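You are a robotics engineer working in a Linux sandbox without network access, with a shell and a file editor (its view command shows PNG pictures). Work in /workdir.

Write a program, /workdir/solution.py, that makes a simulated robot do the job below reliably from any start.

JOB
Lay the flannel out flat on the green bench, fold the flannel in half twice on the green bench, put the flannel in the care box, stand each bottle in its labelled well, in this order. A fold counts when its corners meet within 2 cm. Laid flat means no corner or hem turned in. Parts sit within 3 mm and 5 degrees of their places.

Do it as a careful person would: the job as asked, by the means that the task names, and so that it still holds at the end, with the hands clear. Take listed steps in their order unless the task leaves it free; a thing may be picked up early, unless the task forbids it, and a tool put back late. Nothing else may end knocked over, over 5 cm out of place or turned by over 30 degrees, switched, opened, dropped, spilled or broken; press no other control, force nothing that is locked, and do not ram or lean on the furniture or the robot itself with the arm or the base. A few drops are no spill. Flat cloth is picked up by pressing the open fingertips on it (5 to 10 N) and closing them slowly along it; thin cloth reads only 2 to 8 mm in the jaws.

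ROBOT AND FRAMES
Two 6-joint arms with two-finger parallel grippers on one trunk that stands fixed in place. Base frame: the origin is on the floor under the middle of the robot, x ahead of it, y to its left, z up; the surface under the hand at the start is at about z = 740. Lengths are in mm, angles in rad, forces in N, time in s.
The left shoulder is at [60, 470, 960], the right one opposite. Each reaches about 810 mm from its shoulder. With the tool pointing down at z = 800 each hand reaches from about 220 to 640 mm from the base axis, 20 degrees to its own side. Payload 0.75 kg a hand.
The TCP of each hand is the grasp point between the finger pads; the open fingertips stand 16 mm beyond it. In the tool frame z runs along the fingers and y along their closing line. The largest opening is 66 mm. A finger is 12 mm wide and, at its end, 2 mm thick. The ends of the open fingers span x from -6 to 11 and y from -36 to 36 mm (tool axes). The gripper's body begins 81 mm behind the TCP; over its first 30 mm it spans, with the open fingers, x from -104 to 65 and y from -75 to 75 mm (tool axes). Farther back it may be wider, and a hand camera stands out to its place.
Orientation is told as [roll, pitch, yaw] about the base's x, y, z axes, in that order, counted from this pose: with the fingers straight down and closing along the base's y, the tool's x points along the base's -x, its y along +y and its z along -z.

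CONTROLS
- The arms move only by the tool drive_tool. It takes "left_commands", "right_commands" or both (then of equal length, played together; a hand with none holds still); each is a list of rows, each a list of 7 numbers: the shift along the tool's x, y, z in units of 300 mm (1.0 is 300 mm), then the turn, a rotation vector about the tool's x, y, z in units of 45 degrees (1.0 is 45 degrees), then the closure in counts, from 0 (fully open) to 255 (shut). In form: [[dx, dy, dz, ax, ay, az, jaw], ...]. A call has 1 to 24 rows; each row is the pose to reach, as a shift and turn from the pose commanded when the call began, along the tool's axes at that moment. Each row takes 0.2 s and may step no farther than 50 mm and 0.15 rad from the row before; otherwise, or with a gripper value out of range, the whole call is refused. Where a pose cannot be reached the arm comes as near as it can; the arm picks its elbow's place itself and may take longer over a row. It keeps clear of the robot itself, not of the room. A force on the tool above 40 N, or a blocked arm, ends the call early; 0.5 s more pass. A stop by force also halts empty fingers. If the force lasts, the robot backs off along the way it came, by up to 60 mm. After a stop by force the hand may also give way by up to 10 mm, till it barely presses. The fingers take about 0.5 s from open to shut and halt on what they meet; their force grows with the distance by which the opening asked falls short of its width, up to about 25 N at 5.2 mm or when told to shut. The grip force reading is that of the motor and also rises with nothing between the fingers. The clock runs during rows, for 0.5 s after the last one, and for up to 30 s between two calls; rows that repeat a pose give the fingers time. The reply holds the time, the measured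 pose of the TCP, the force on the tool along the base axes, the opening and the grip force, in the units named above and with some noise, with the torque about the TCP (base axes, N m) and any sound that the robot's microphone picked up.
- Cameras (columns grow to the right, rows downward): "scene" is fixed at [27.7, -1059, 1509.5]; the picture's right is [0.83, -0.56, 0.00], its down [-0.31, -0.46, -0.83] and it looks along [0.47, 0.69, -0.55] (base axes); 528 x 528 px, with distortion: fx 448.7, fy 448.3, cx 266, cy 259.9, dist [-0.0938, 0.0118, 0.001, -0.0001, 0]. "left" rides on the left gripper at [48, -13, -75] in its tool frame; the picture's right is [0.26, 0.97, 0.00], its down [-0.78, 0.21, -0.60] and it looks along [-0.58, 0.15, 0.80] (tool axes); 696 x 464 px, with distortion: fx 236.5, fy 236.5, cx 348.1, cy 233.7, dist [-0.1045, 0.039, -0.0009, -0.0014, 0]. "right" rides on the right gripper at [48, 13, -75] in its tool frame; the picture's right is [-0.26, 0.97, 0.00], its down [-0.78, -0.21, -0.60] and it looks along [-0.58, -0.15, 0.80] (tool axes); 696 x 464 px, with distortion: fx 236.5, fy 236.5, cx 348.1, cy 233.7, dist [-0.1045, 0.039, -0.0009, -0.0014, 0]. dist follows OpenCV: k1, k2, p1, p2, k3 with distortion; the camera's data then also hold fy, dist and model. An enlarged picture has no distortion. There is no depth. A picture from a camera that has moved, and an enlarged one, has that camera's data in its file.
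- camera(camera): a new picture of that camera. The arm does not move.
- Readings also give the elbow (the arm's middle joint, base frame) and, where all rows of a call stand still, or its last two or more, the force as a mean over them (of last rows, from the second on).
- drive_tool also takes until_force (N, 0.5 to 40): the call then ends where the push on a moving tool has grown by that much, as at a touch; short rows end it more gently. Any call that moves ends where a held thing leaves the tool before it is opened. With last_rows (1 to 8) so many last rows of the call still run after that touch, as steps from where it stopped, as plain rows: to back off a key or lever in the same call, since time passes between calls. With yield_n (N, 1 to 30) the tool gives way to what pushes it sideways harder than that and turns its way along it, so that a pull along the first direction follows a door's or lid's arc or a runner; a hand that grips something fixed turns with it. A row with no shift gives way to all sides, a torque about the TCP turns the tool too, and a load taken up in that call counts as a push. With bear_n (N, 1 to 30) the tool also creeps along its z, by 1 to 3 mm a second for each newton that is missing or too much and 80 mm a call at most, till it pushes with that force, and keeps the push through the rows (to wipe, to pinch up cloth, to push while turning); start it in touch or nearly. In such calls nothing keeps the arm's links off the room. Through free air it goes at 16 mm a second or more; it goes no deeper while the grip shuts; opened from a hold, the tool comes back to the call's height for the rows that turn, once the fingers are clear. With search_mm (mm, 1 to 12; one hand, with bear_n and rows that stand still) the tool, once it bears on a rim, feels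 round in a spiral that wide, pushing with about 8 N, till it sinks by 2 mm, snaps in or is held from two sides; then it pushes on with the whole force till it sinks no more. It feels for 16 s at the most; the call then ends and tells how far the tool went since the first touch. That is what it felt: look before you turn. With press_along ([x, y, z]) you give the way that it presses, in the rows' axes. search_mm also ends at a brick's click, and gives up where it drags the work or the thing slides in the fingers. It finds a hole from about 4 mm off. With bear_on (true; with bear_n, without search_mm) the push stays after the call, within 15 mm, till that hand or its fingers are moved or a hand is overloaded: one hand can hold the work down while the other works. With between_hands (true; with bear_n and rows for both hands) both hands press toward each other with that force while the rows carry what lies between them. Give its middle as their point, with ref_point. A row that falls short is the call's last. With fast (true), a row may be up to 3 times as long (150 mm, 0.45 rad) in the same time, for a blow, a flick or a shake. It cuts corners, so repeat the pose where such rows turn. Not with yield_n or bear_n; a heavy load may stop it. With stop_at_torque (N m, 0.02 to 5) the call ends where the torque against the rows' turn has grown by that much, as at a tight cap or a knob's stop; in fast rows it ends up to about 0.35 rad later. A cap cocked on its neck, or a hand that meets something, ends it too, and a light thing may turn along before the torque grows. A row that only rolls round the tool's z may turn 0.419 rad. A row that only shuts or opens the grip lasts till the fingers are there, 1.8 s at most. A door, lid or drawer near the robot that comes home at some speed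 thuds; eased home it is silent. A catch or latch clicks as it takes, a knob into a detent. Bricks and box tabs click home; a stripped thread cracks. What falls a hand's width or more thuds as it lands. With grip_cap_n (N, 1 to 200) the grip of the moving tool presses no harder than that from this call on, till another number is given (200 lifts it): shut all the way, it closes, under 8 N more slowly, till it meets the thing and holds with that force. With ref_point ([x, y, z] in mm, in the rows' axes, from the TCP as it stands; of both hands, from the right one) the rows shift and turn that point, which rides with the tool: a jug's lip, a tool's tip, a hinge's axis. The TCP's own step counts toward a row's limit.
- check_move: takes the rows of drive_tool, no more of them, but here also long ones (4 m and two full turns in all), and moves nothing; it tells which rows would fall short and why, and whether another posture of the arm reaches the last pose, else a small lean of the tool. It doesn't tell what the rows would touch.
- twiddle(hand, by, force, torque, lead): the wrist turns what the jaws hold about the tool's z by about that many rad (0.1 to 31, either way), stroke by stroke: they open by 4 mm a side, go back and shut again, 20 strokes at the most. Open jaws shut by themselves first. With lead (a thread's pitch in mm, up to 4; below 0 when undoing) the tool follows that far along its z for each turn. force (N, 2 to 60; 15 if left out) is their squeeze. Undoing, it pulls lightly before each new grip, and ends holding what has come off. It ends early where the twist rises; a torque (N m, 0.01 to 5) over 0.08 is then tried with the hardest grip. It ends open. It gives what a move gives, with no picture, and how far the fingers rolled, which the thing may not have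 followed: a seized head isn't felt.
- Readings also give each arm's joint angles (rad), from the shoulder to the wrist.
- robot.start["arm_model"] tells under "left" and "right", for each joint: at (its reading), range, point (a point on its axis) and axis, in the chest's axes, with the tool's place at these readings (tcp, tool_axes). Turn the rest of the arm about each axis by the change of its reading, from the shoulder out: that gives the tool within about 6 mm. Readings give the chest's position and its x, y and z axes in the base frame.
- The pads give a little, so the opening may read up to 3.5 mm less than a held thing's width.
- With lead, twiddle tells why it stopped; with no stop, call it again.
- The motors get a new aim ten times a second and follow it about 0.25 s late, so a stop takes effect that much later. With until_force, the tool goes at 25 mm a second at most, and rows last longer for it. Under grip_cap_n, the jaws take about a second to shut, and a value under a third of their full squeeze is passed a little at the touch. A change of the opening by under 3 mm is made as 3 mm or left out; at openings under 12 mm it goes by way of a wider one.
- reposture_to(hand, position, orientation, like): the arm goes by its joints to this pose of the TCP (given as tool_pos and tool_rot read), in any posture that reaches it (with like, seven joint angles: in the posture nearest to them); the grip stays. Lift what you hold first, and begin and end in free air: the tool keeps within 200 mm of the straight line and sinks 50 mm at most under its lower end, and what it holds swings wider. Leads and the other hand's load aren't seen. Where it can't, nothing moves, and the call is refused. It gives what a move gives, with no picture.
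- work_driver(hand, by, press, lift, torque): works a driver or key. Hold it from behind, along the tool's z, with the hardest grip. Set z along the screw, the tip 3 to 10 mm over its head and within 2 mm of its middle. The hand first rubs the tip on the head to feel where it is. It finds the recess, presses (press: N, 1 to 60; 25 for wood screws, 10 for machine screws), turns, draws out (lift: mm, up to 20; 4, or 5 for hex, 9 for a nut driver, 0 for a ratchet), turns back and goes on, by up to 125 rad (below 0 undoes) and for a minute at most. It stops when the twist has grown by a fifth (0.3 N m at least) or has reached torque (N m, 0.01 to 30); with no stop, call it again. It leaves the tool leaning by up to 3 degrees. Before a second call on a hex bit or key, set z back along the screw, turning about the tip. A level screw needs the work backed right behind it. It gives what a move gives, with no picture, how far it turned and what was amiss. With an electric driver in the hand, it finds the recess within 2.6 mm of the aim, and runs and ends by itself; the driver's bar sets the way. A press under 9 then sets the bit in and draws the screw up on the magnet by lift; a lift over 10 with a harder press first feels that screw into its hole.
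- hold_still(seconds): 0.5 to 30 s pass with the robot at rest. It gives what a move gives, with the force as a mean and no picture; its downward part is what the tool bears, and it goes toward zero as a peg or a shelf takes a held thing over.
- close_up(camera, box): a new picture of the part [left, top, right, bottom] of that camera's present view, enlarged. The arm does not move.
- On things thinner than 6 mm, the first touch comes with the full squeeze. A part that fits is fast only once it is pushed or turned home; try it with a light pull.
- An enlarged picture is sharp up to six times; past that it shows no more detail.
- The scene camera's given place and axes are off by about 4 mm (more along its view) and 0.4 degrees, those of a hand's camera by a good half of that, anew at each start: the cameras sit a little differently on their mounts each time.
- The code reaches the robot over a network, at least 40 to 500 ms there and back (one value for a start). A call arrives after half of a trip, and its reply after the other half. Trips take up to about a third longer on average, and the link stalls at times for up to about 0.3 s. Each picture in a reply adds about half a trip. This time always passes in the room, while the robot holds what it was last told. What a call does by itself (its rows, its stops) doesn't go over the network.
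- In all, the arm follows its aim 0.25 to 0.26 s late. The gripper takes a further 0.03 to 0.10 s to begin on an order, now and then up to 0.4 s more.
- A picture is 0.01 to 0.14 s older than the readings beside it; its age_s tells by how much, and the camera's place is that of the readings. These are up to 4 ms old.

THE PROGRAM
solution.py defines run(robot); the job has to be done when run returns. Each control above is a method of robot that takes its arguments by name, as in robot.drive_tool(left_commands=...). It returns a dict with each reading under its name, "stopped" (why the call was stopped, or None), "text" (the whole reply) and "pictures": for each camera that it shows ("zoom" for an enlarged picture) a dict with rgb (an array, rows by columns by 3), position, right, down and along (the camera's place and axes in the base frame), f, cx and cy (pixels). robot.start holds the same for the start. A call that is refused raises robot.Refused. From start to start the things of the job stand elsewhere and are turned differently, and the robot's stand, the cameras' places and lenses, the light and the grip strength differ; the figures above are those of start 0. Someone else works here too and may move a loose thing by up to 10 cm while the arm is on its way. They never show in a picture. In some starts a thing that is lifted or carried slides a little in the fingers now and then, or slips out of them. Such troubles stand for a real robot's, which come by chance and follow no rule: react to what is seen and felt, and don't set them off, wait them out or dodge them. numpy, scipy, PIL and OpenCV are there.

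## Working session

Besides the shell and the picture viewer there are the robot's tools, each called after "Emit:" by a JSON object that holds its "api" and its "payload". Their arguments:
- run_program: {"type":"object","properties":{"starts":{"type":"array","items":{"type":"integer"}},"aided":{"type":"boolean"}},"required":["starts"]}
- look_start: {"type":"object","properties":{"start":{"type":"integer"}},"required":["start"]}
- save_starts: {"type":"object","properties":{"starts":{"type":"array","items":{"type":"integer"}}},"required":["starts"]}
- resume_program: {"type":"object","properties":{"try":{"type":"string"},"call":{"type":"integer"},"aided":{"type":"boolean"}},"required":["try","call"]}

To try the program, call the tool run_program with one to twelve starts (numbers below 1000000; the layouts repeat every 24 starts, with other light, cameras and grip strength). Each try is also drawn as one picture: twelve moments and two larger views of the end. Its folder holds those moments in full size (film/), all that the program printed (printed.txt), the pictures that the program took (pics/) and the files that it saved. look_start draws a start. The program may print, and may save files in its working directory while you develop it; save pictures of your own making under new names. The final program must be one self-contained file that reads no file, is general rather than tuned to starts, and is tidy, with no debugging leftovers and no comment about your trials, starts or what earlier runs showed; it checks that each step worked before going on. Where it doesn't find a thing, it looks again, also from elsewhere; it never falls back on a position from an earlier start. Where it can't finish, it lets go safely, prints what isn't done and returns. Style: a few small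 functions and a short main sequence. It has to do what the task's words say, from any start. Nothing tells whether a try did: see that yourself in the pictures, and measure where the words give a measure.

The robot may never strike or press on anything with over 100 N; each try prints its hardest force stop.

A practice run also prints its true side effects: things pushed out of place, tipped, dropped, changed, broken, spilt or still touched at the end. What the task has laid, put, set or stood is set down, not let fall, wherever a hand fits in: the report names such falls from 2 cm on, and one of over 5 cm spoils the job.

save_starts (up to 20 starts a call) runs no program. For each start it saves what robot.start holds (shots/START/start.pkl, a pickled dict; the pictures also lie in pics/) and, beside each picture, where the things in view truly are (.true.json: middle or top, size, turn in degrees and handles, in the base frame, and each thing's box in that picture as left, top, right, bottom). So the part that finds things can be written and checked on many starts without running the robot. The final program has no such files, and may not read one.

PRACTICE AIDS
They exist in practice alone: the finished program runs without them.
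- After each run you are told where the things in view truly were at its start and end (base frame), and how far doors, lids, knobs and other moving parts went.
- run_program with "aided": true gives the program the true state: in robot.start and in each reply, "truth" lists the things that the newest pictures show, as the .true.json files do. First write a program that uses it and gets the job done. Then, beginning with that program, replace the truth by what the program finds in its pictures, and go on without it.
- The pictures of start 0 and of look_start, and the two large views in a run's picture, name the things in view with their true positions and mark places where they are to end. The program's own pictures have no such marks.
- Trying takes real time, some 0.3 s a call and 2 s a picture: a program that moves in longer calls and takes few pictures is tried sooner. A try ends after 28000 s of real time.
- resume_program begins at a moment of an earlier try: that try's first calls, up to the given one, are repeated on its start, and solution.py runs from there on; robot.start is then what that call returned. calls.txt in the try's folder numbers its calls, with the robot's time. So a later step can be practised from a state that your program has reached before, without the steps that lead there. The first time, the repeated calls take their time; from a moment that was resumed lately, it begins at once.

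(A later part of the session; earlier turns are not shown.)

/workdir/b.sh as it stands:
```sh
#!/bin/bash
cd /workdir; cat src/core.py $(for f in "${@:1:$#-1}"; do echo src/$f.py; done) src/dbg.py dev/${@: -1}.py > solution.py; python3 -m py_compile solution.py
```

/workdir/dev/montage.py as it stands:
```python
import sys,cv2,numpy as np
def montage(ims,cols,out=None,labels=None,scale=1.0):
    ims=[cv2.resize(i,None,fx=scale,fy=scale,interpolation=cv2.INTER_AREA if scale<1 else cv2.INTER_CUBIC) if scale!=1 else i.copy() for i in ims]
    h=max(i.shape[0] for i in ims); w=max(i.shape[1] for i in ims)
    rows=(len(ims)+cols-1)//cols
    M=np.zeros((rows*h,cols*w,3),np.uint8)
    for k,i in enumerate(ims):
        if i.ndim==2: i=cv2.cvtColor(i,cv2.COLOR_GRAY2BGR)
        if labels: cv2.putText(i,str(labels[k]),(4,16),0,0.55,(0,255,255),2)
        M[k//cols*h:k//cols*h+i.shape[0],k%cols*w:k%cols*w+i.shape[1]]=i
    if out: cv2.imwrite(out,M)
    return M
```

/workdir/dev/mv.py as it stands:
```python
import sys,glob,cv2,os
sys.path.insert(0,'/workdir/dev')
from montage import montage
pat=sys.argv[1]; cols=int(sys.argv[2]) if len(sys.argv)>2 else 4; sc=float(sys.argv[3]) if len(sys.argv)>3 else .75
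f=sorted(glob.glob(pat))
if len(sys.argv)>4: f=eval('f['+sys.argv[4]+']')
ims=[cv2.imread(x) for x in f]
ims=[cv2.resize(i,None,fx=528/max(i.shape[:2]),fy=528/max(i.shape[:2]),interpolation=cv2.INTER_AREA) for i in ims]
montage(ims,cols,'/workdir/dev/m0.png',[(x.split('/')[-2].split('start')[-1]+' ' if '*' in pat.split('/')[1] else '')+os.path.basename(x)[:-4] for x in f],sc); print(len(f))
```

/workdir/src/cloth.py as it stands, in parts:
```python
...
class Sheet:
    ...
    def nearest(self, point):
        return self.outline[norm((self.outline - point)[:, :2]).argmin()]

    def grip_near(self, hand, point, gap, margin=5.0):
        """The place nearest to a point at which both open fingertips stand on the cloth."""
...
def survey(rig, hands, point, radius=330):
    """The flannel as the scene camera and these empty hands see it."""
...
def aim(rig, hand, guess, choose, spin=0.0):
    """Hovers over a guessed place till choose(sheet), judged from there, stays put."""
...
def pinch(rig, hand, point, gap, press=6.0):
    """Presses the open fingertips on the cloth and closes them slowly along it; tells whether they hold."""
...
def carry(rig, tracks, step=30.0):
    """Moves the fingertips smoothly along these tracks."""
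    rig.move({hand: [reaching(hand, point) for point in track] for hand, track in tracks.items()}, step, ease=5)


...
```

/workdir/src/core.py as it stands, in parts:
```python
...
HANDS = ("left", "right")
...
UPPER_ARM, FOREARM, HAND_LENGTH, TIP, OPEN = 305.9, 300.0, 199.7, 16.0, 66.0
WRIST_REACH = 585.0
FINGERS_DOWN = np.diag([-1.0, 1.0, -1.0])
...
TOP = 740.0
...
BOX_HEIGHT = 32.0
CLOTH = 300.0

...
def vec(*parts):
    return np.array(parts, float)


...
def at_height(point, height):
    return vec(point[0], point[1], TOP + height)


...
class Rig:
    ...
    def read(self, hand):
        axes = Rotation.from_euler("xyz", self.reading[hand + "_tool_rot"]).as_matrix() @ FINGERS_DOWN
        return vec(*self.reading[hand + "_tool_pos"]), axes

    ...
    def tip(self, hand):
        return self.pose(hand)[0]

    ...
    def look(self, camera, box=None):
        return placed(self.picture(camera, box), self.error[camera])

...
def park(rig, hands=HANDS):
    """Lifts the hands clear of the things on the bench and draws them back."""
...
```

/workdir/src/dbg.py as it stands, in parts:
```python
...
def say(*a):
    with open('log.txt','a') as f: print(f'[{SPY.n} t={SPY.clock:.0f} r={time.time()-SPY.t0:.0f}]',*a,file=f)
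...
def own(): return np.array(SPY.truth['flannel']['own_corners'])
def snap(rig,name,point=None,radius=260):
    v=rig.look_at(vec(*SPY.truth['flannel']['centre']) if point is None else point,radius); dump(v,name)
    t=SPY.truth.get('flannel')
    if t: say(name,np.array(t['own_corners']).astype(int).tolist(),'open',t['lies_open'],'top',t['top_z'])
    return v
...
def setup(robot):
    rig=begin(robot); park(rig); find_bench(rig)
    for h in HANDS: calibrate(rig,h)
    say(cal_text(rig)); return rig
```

View /workdir/dev/m0.png

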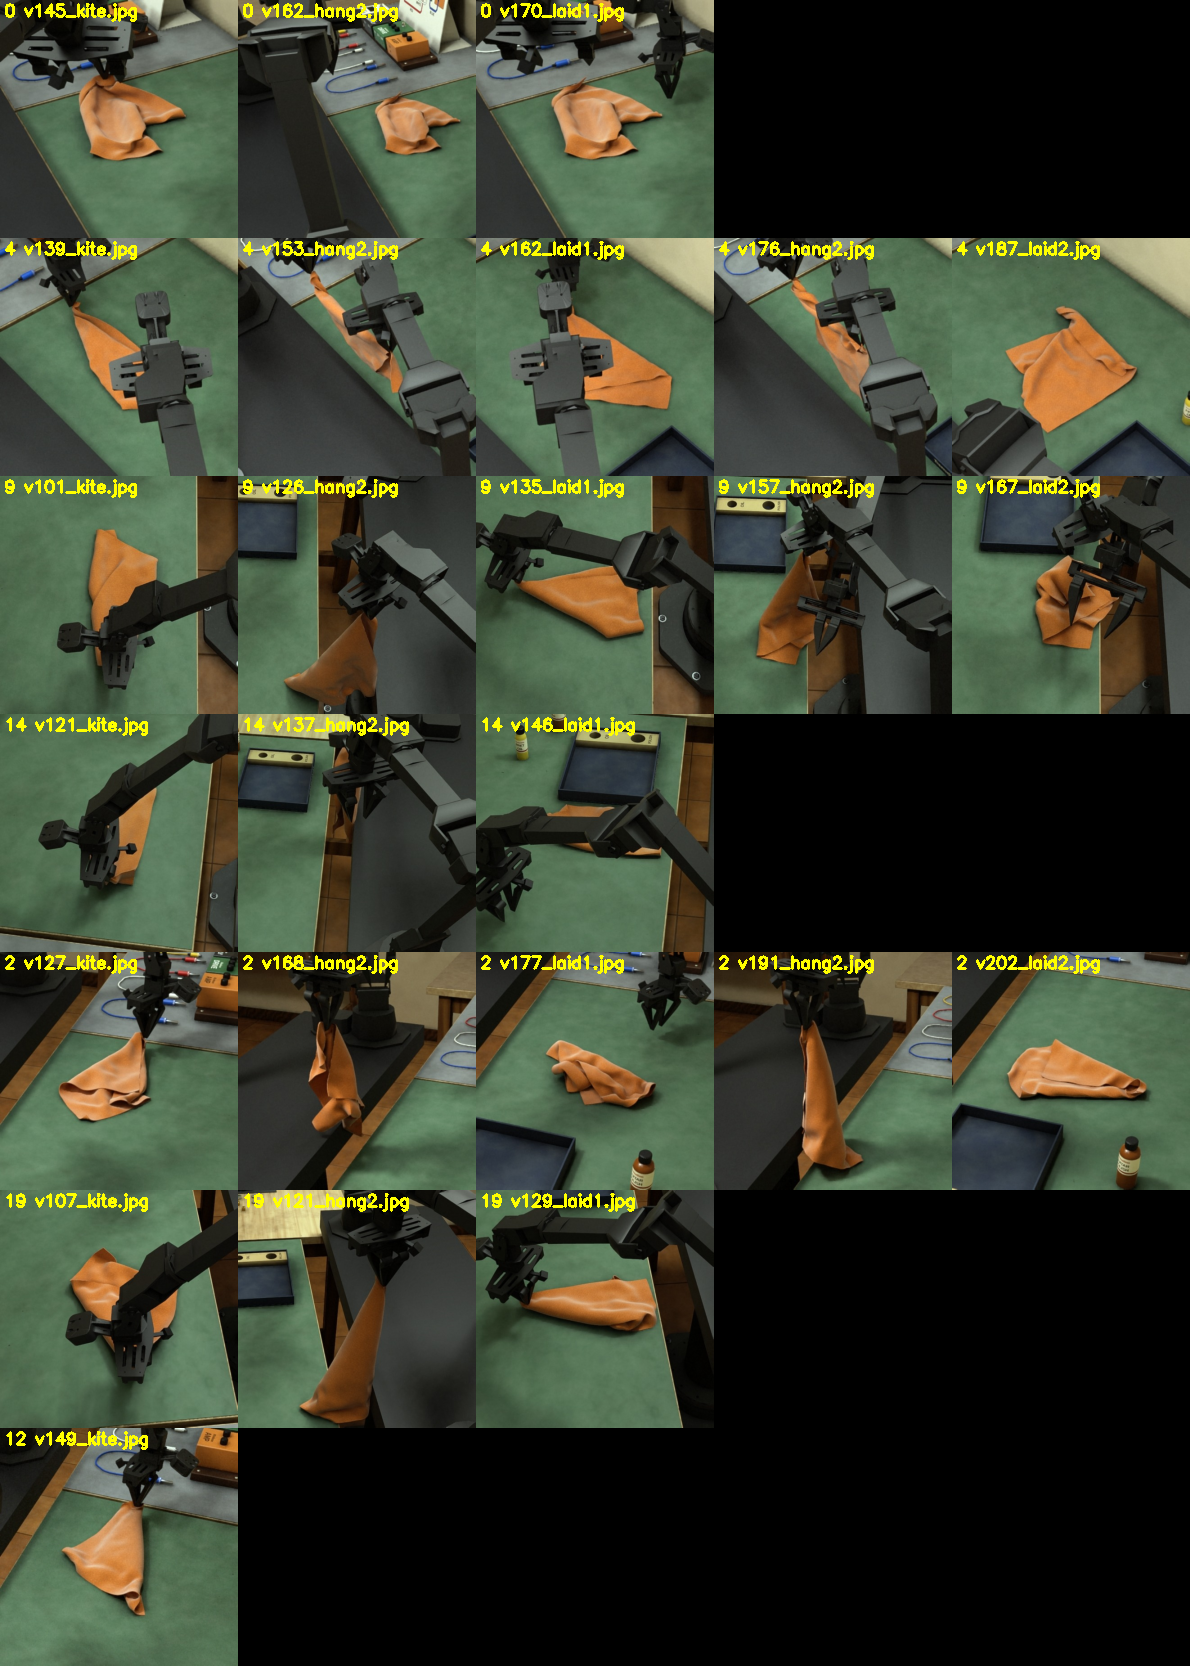

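```bash
cd /workdir; python3 - <<'E'
import re,glob,numpy as np
for s in (0,4,9,14,2,19,5,12):
    L=open(f'runs/010_start{s}/log.txt').read().split('\n')
    for l in L:
        if ' hang ' in l:
            c=np.array(eval(l[l.index('[['):l.index(']]')+2])); o=np.argsort(-c[:,2]); print(s,'hang top',c[o[0]],'rel',[(c[i]-c[o[0]]).tolist() for i in o[1:]],end='')
        if ' kite ' in l:
            c=np.array(eval(l[l.index('[['):l.index(']]')+2])); print(' -> tail rel',(c[o[3]]-c[o[0]]).tolist())
E
python3 dev/mv.py "runs/010_start*/v*kite.jpg" 7 0.45
```

```text
0 hang top [ 419 -138 1209] rel [[-31, 31, -230], [-45, 23, -285], [21, -64, -364]] -> tail rel [34, -275, -47]
0 hang top [ 404 -204 1196] rel [[-7, 10, -244], [0, 34, -250], [43, 61, -354]] -> tail rel [-47, -219, -44]
0 hang top [ 409 -179 1180] rel [[-63, -42, -208], [5, 71, -264], [73, 80, -317]] -> tail rel [-9, -280, -28]
4 hang top [ 357  -55 1115] rel [[17, -60, -120], [54, -29, -231], [79, 16, -287]] -> tail rel [-4, -227, -47]
4 hang top [ 351 -147 1157] rel [[110, 19, -114], [46, 67, -254], [45, 52, -305]] -> tail rel [22, -238, -15]
4 hang top [ 407  -96 1179] rel [[33, -54, -272], [-23, -28, -279], [-46, 0, -403]] -> tail rel [-10, -363, -38]
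9 hang top [ 442  -51 1154] rel [[-65, 44, -187], [-36, 44, -223], [50, -7, -318]] -> tail rel [25, -265, -34]
9 hang top [ 453  -34 1159] rel [[-86, -9, -236], [-13, 43, -270], [69, 31, -381]] -> tail rel [33, -326, -34]
14 hang top [ 406  -36 1147] rel [[15, -1, -189], [20, 53, -228], [32, -28, -332]] -> tail rel [-28, -246, -43]
14 hang top [ 434  -40 1117] rel [[10, -76, -117], [18, 19, -223], [-35, 79, -294]] -> tail rel [-61, -228, -8]
14 hang top [ 370   -4 1142] rel [[66, 2, -148], [-4, -14, -258], [72, -7, -306]] -> tail rel [54, -296, -45]
2 hang top [ 436 -168 1104] rel [[-66, 39, -124], [27, 60, -132], [-33, 125, -213]] -> tail rel [-89, -199, 0]
2 hang top [ 412 -128 1110] rel [[4, 61, -70], [-31, 31, -244], [1, -64, -271]] -> tail rel [70, -276, -22]
2 hang top [ 396 -149 1164] rel [[30, 5, -237], [-21, 8, -292], [-6, 66, -373]] -> tail rel [-52, -298, -27]
19 hang top [ 405  -45 1137] rel [[-12, 6, -166], [-40, 49, -194], [85, -36, -309]] -> tail rel [61, -258, -36]
19 hang top [ 425  -73 1186] rel [[-11, 26, -242], [-36, -33, -304], [45, 19, -405]] -> tail rel [50, -314, -13]
5 hang top [ 475  -37 1095] rel [[-52, -38, -130], [-36, 49, -189], [-24, -22, -237]] -> tail rel [71, -248, 13]
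12 hang top [ 383  -90 1129] rel [[-40, 24, -143], [-37, 19, -202], [68, -31, -284]] -> tail rel [64, -258, -33]
12 hang top [ 393 -113 1145] rel [[-58, -7, -143], [-12, 53, -248], [27, 32, -323]] -> tail rel [-16, -268, -30]
12 hang top [ 397 -103 1162] rel [[-12, -8, -252], [-25, 94, -260], [70, 7, -378]] -> tail rel [101, -303, -42]
20
```

View /workdir/dev/m0.png

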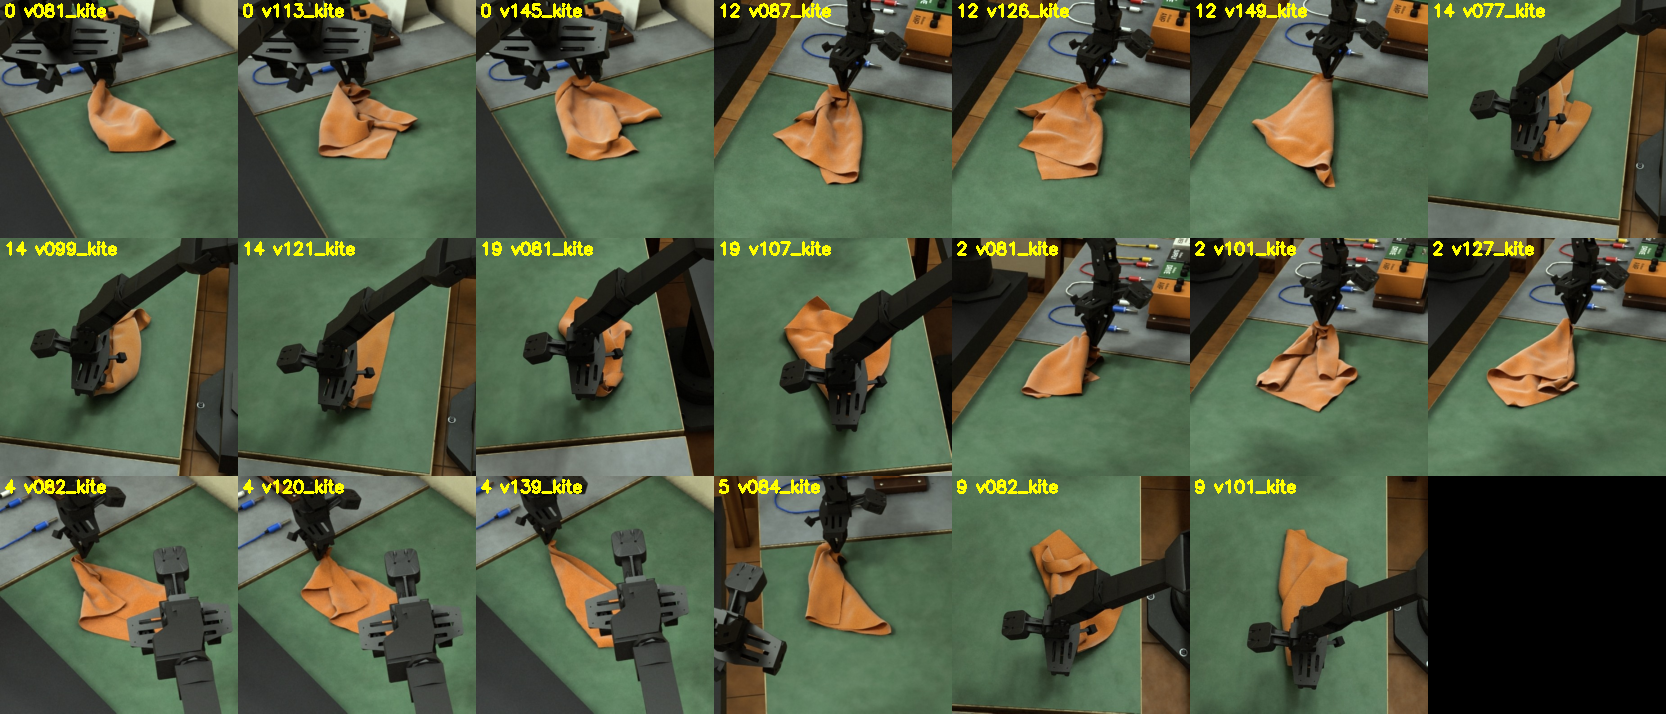

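```bash
cd /workdir; sed -i 's/^CLOTH = 300.0/CLOTH = 280.0/; s/^WRIST_REACH = 585.0/WRIST_REACH = 572.0/' src/core.py; cat > dev/e8.py <<'E'
def run(robot):
    rig=setup(robot); X=vec(1,0,0); h='left'
    try:
        start=vec(rig.bench[0]*.5+150,rig.bench[1]*.7+0,TOP); way=vec(0,1,0)
        sheet=survey(rig,HANDS,start+200*way); park(rig,['right'])
        c=max(own(),key=lambda c:c[1]); 
        p=aim(rig,h,c,lambda s:s.grip_near(h,s.nearest(c),40,4)); pinch(rig,h,p,40)
        carry(rig,{h:[at_height(sheet.middle,300),at_height(sheet.middle,445)]})
        def rel():
            c=own(); o=np.argsort(-c[:,2]); return (c[o[3]]-rig.tip(h)).astype(int).tolist()
        out=[]
        for k in range(14):
            rig.look('scene'); out.append(rel())
        say('swing',out)
        carry(rig,{h:[at_height(start,445)]},20); out=[]
        for k in range(10):
            rig.look('scene'); out.append(rel())
        say('swing',out)
        for k in range(1,9):
            carry(rig,{h:[at_height(start+55*k*way,445-50*k)]},20); snap(rig,'step',at_height(start+200*way,150),300); say(rig.tip(h))
    except Trouble as t: say('TROUBLE',t)
E
./b.sh cloth e8
```

```text
(no output)
```

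Emit:
{"api": "run_program", "payload": {"starts": [2,12], "aided": true}}

```text
start 2: the program ran to its end; ended at 146 s after 113 calls; force stops 0; side effects: ck flannel is still touched; picture: runs/011_start2/film.png
truly, at the start (base frame, mm): flannel middle [394.0, 102.0, 763.0], its own corners [[455.0, 103.0, 741.0], [478.0, 40.0, 763.0], [357.0, 38.0, 741.0], [364.0, 232.0, 741.0]], 24% lying open; green bench top [498.0, -130.0, 740.0], turned -90.0 degrees; care box top [368.0, -394.0, 744.0], turned -90.0 degrees; polish bottle middle [616.0, -368.0, 791.0], turned 53.0 degrees; oil bottle middle [696.0, -484.0, 785.0], turned -8.0 degrees; care box middle [368.0, -420.0, 756.0], turned -90.0 degrees
truly, at the end (base frame, mm): flannel middle [409.0, 197.0, 757.0], its own corners [[386.0, 123.0, 742.0], [390.0, 8.0, 742.0], [392.0, 244.0, 741.0], [377.0, 373.0, 747.0]], 44% lying open; green bench top [498.0, -130.0, 740.0], turned -90.0 degrees; care box top [368.0, -394.0, 744.0], turned -90.0 degrees; polish bottle middle [616.0, -368.0, 791.0], turned 53.0 degrees; oil bottle middle [696.0, -484.0, 785.0], turned -8.0 degrees; blue plug middle [416.0, 540.0, 747.0], turned -90.0 degrees; blue lead middle [299.0, 600.0, 743.0]; blue plug middle [416.0, 660.0, 747.0], turned -90.0 degrees; care box middle [368.0, -420.0, 756.0], turned -90.0 degrees; white plug middle [410.0, 709.0, 746.0], turned -90.0 degrees

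start 12: the program ran to its end; ended at 144 s after 112 calls; force stops 0; side effects: ck flannel is still touched; picture: runs/011_start12/film.png
truly, at the start (base frame, mm): flannel middle [478.0, 189.0, 765.0], its own corners [[521.0, 176.0, 741.0], [460.0, 90.0, 741.0], [436.0, 146.0, 742.0], [483.0, 332.0, 741.0]], 24% lying open; green bench top [498.0, -80.0, 740.0], turned -90.0 degrees; care box top [368.0, -344.0, 744.0], turned -90.0 degrees; polish bottle middle [622.0, -233.0, 791.0], turned 86.0 degrees; oil bottle middle [704.0, -268.0, 785.0], turned 151.0 degrees; saddle middle [408.0, -880.0, 747.0], turned -95.0 degrees; height wheel middle [363.0, -945.0, 744.0], turned -90.0 degrees; saddle middle [458.0, -880.0, 747.0], turned -91.0 degrees; saddle middle [508.0, -880.0, 747.0], turned -87.0 degrees; tailpiece middle [473.0, -935.0, 747.0], turned -92.0 degrees; saddle middle [558.0, -880.0, 747.0], turned -83.0 degrees; bridge bar middle [473.0, -995.0, 745.0], turned -88.0 degrees
truly, at the end (base frame, mm): flannel middle [373.0, 234.0, 756.0], its own corners [[464.0, 125.0, 741.0], [323.0, 78.0, 741.0], [381.0, 270.0, 741.0], [404.0, 392.0, 762.0]], 44% lying open; green bench top [498.0, -80.0, 740.0], turned -90.0 degrees; care box top [368.0, -344.0, 744.0], turned -90.0 degrees; polish bottle middle [622.0, -233.0, 791.0], turned 86.0 degrees; oil bottle middle [704.0, -268.0, 785.0], turned 151.0 degrees; blue plug middle [416.0, 590.0, 747.0], turned -90.0 degrees; blue lead middle [299.0, 650.0, 743.0]; care box middle [368.0, -370.0, 756.0], turned -90.0 degrees; white plug middle [410.0, 759.0, 746.0], turned -90.0 degrees
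```

```bash
cd /workdir; for s in 2 12; do grep -E "pinch|swing|TROUBLE" runs/011_start$s/log.txt | cut -c1-330; done; python3 dev/mv.py "runs/011_start*/v*step.jpg" 4 0.75
```

```text
[71 t=102 r=81] pinch at [341.6 205.7] roll -0.1 d [ 44.1 153. ] left tip [338.6 205.9 743. ] tilt 0 gap 2.4 F [-1.6, 0.6, 10.1]
[86 t=106 r=111] swing [[23, -65, -331], [22, -66, -331], [16, -64, -331], [17, -67, -331], [16, -67, -330], [20, -64, -330], [23, -64, -330], [20, -66, -330], [16, -66, -330], [16, -66, -330], [17, -66, -329], [20, -65, -329], [22, -64, -329], [20, -65, -329]]
[97 t=117 r=133] swing [[13, -66, -327], [23, -66, -327], [18, -67, -327], [11, -66, -328], [16, -68, -327], [23, -66, -327], [21, -64, -328], [17, -67, -327], [13, -68, -327], [14, -66, -328]]
[70 t=102 r=92] pinch at [467.6 304. ] roll -0.1 d [ 13.8 138.7] left tip [464.5 301.5 743.8] tilt 1 gap 4.1 F [-4.6, 0.5, 8.9]
[85 t=106 r=126] swing [[-42, -25, -356], [-49, -35, -354], [-48, -26, -355], [-49, -25, -355], [-49, -27, -354], [-47, -30, -354], [-46, -29, -354], [-47, -26, -354], [-49, -26, -354], [-49, -28, -353], [-47, -27, -354], [-49, -28, -353], [-49, -26, -353], [-48, -27, -353]]
[96 t=117 r=148] swing [[-44, 8, -358], [-54, 4, -357], [-49, 0, -358], [-46, 2, -358], [-50, 3, -358], [-50, 6, -357], [-49, 8, -357], [-47, 8, -358], [-46, 4, -358], [-50, 1, -358]]
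16
```

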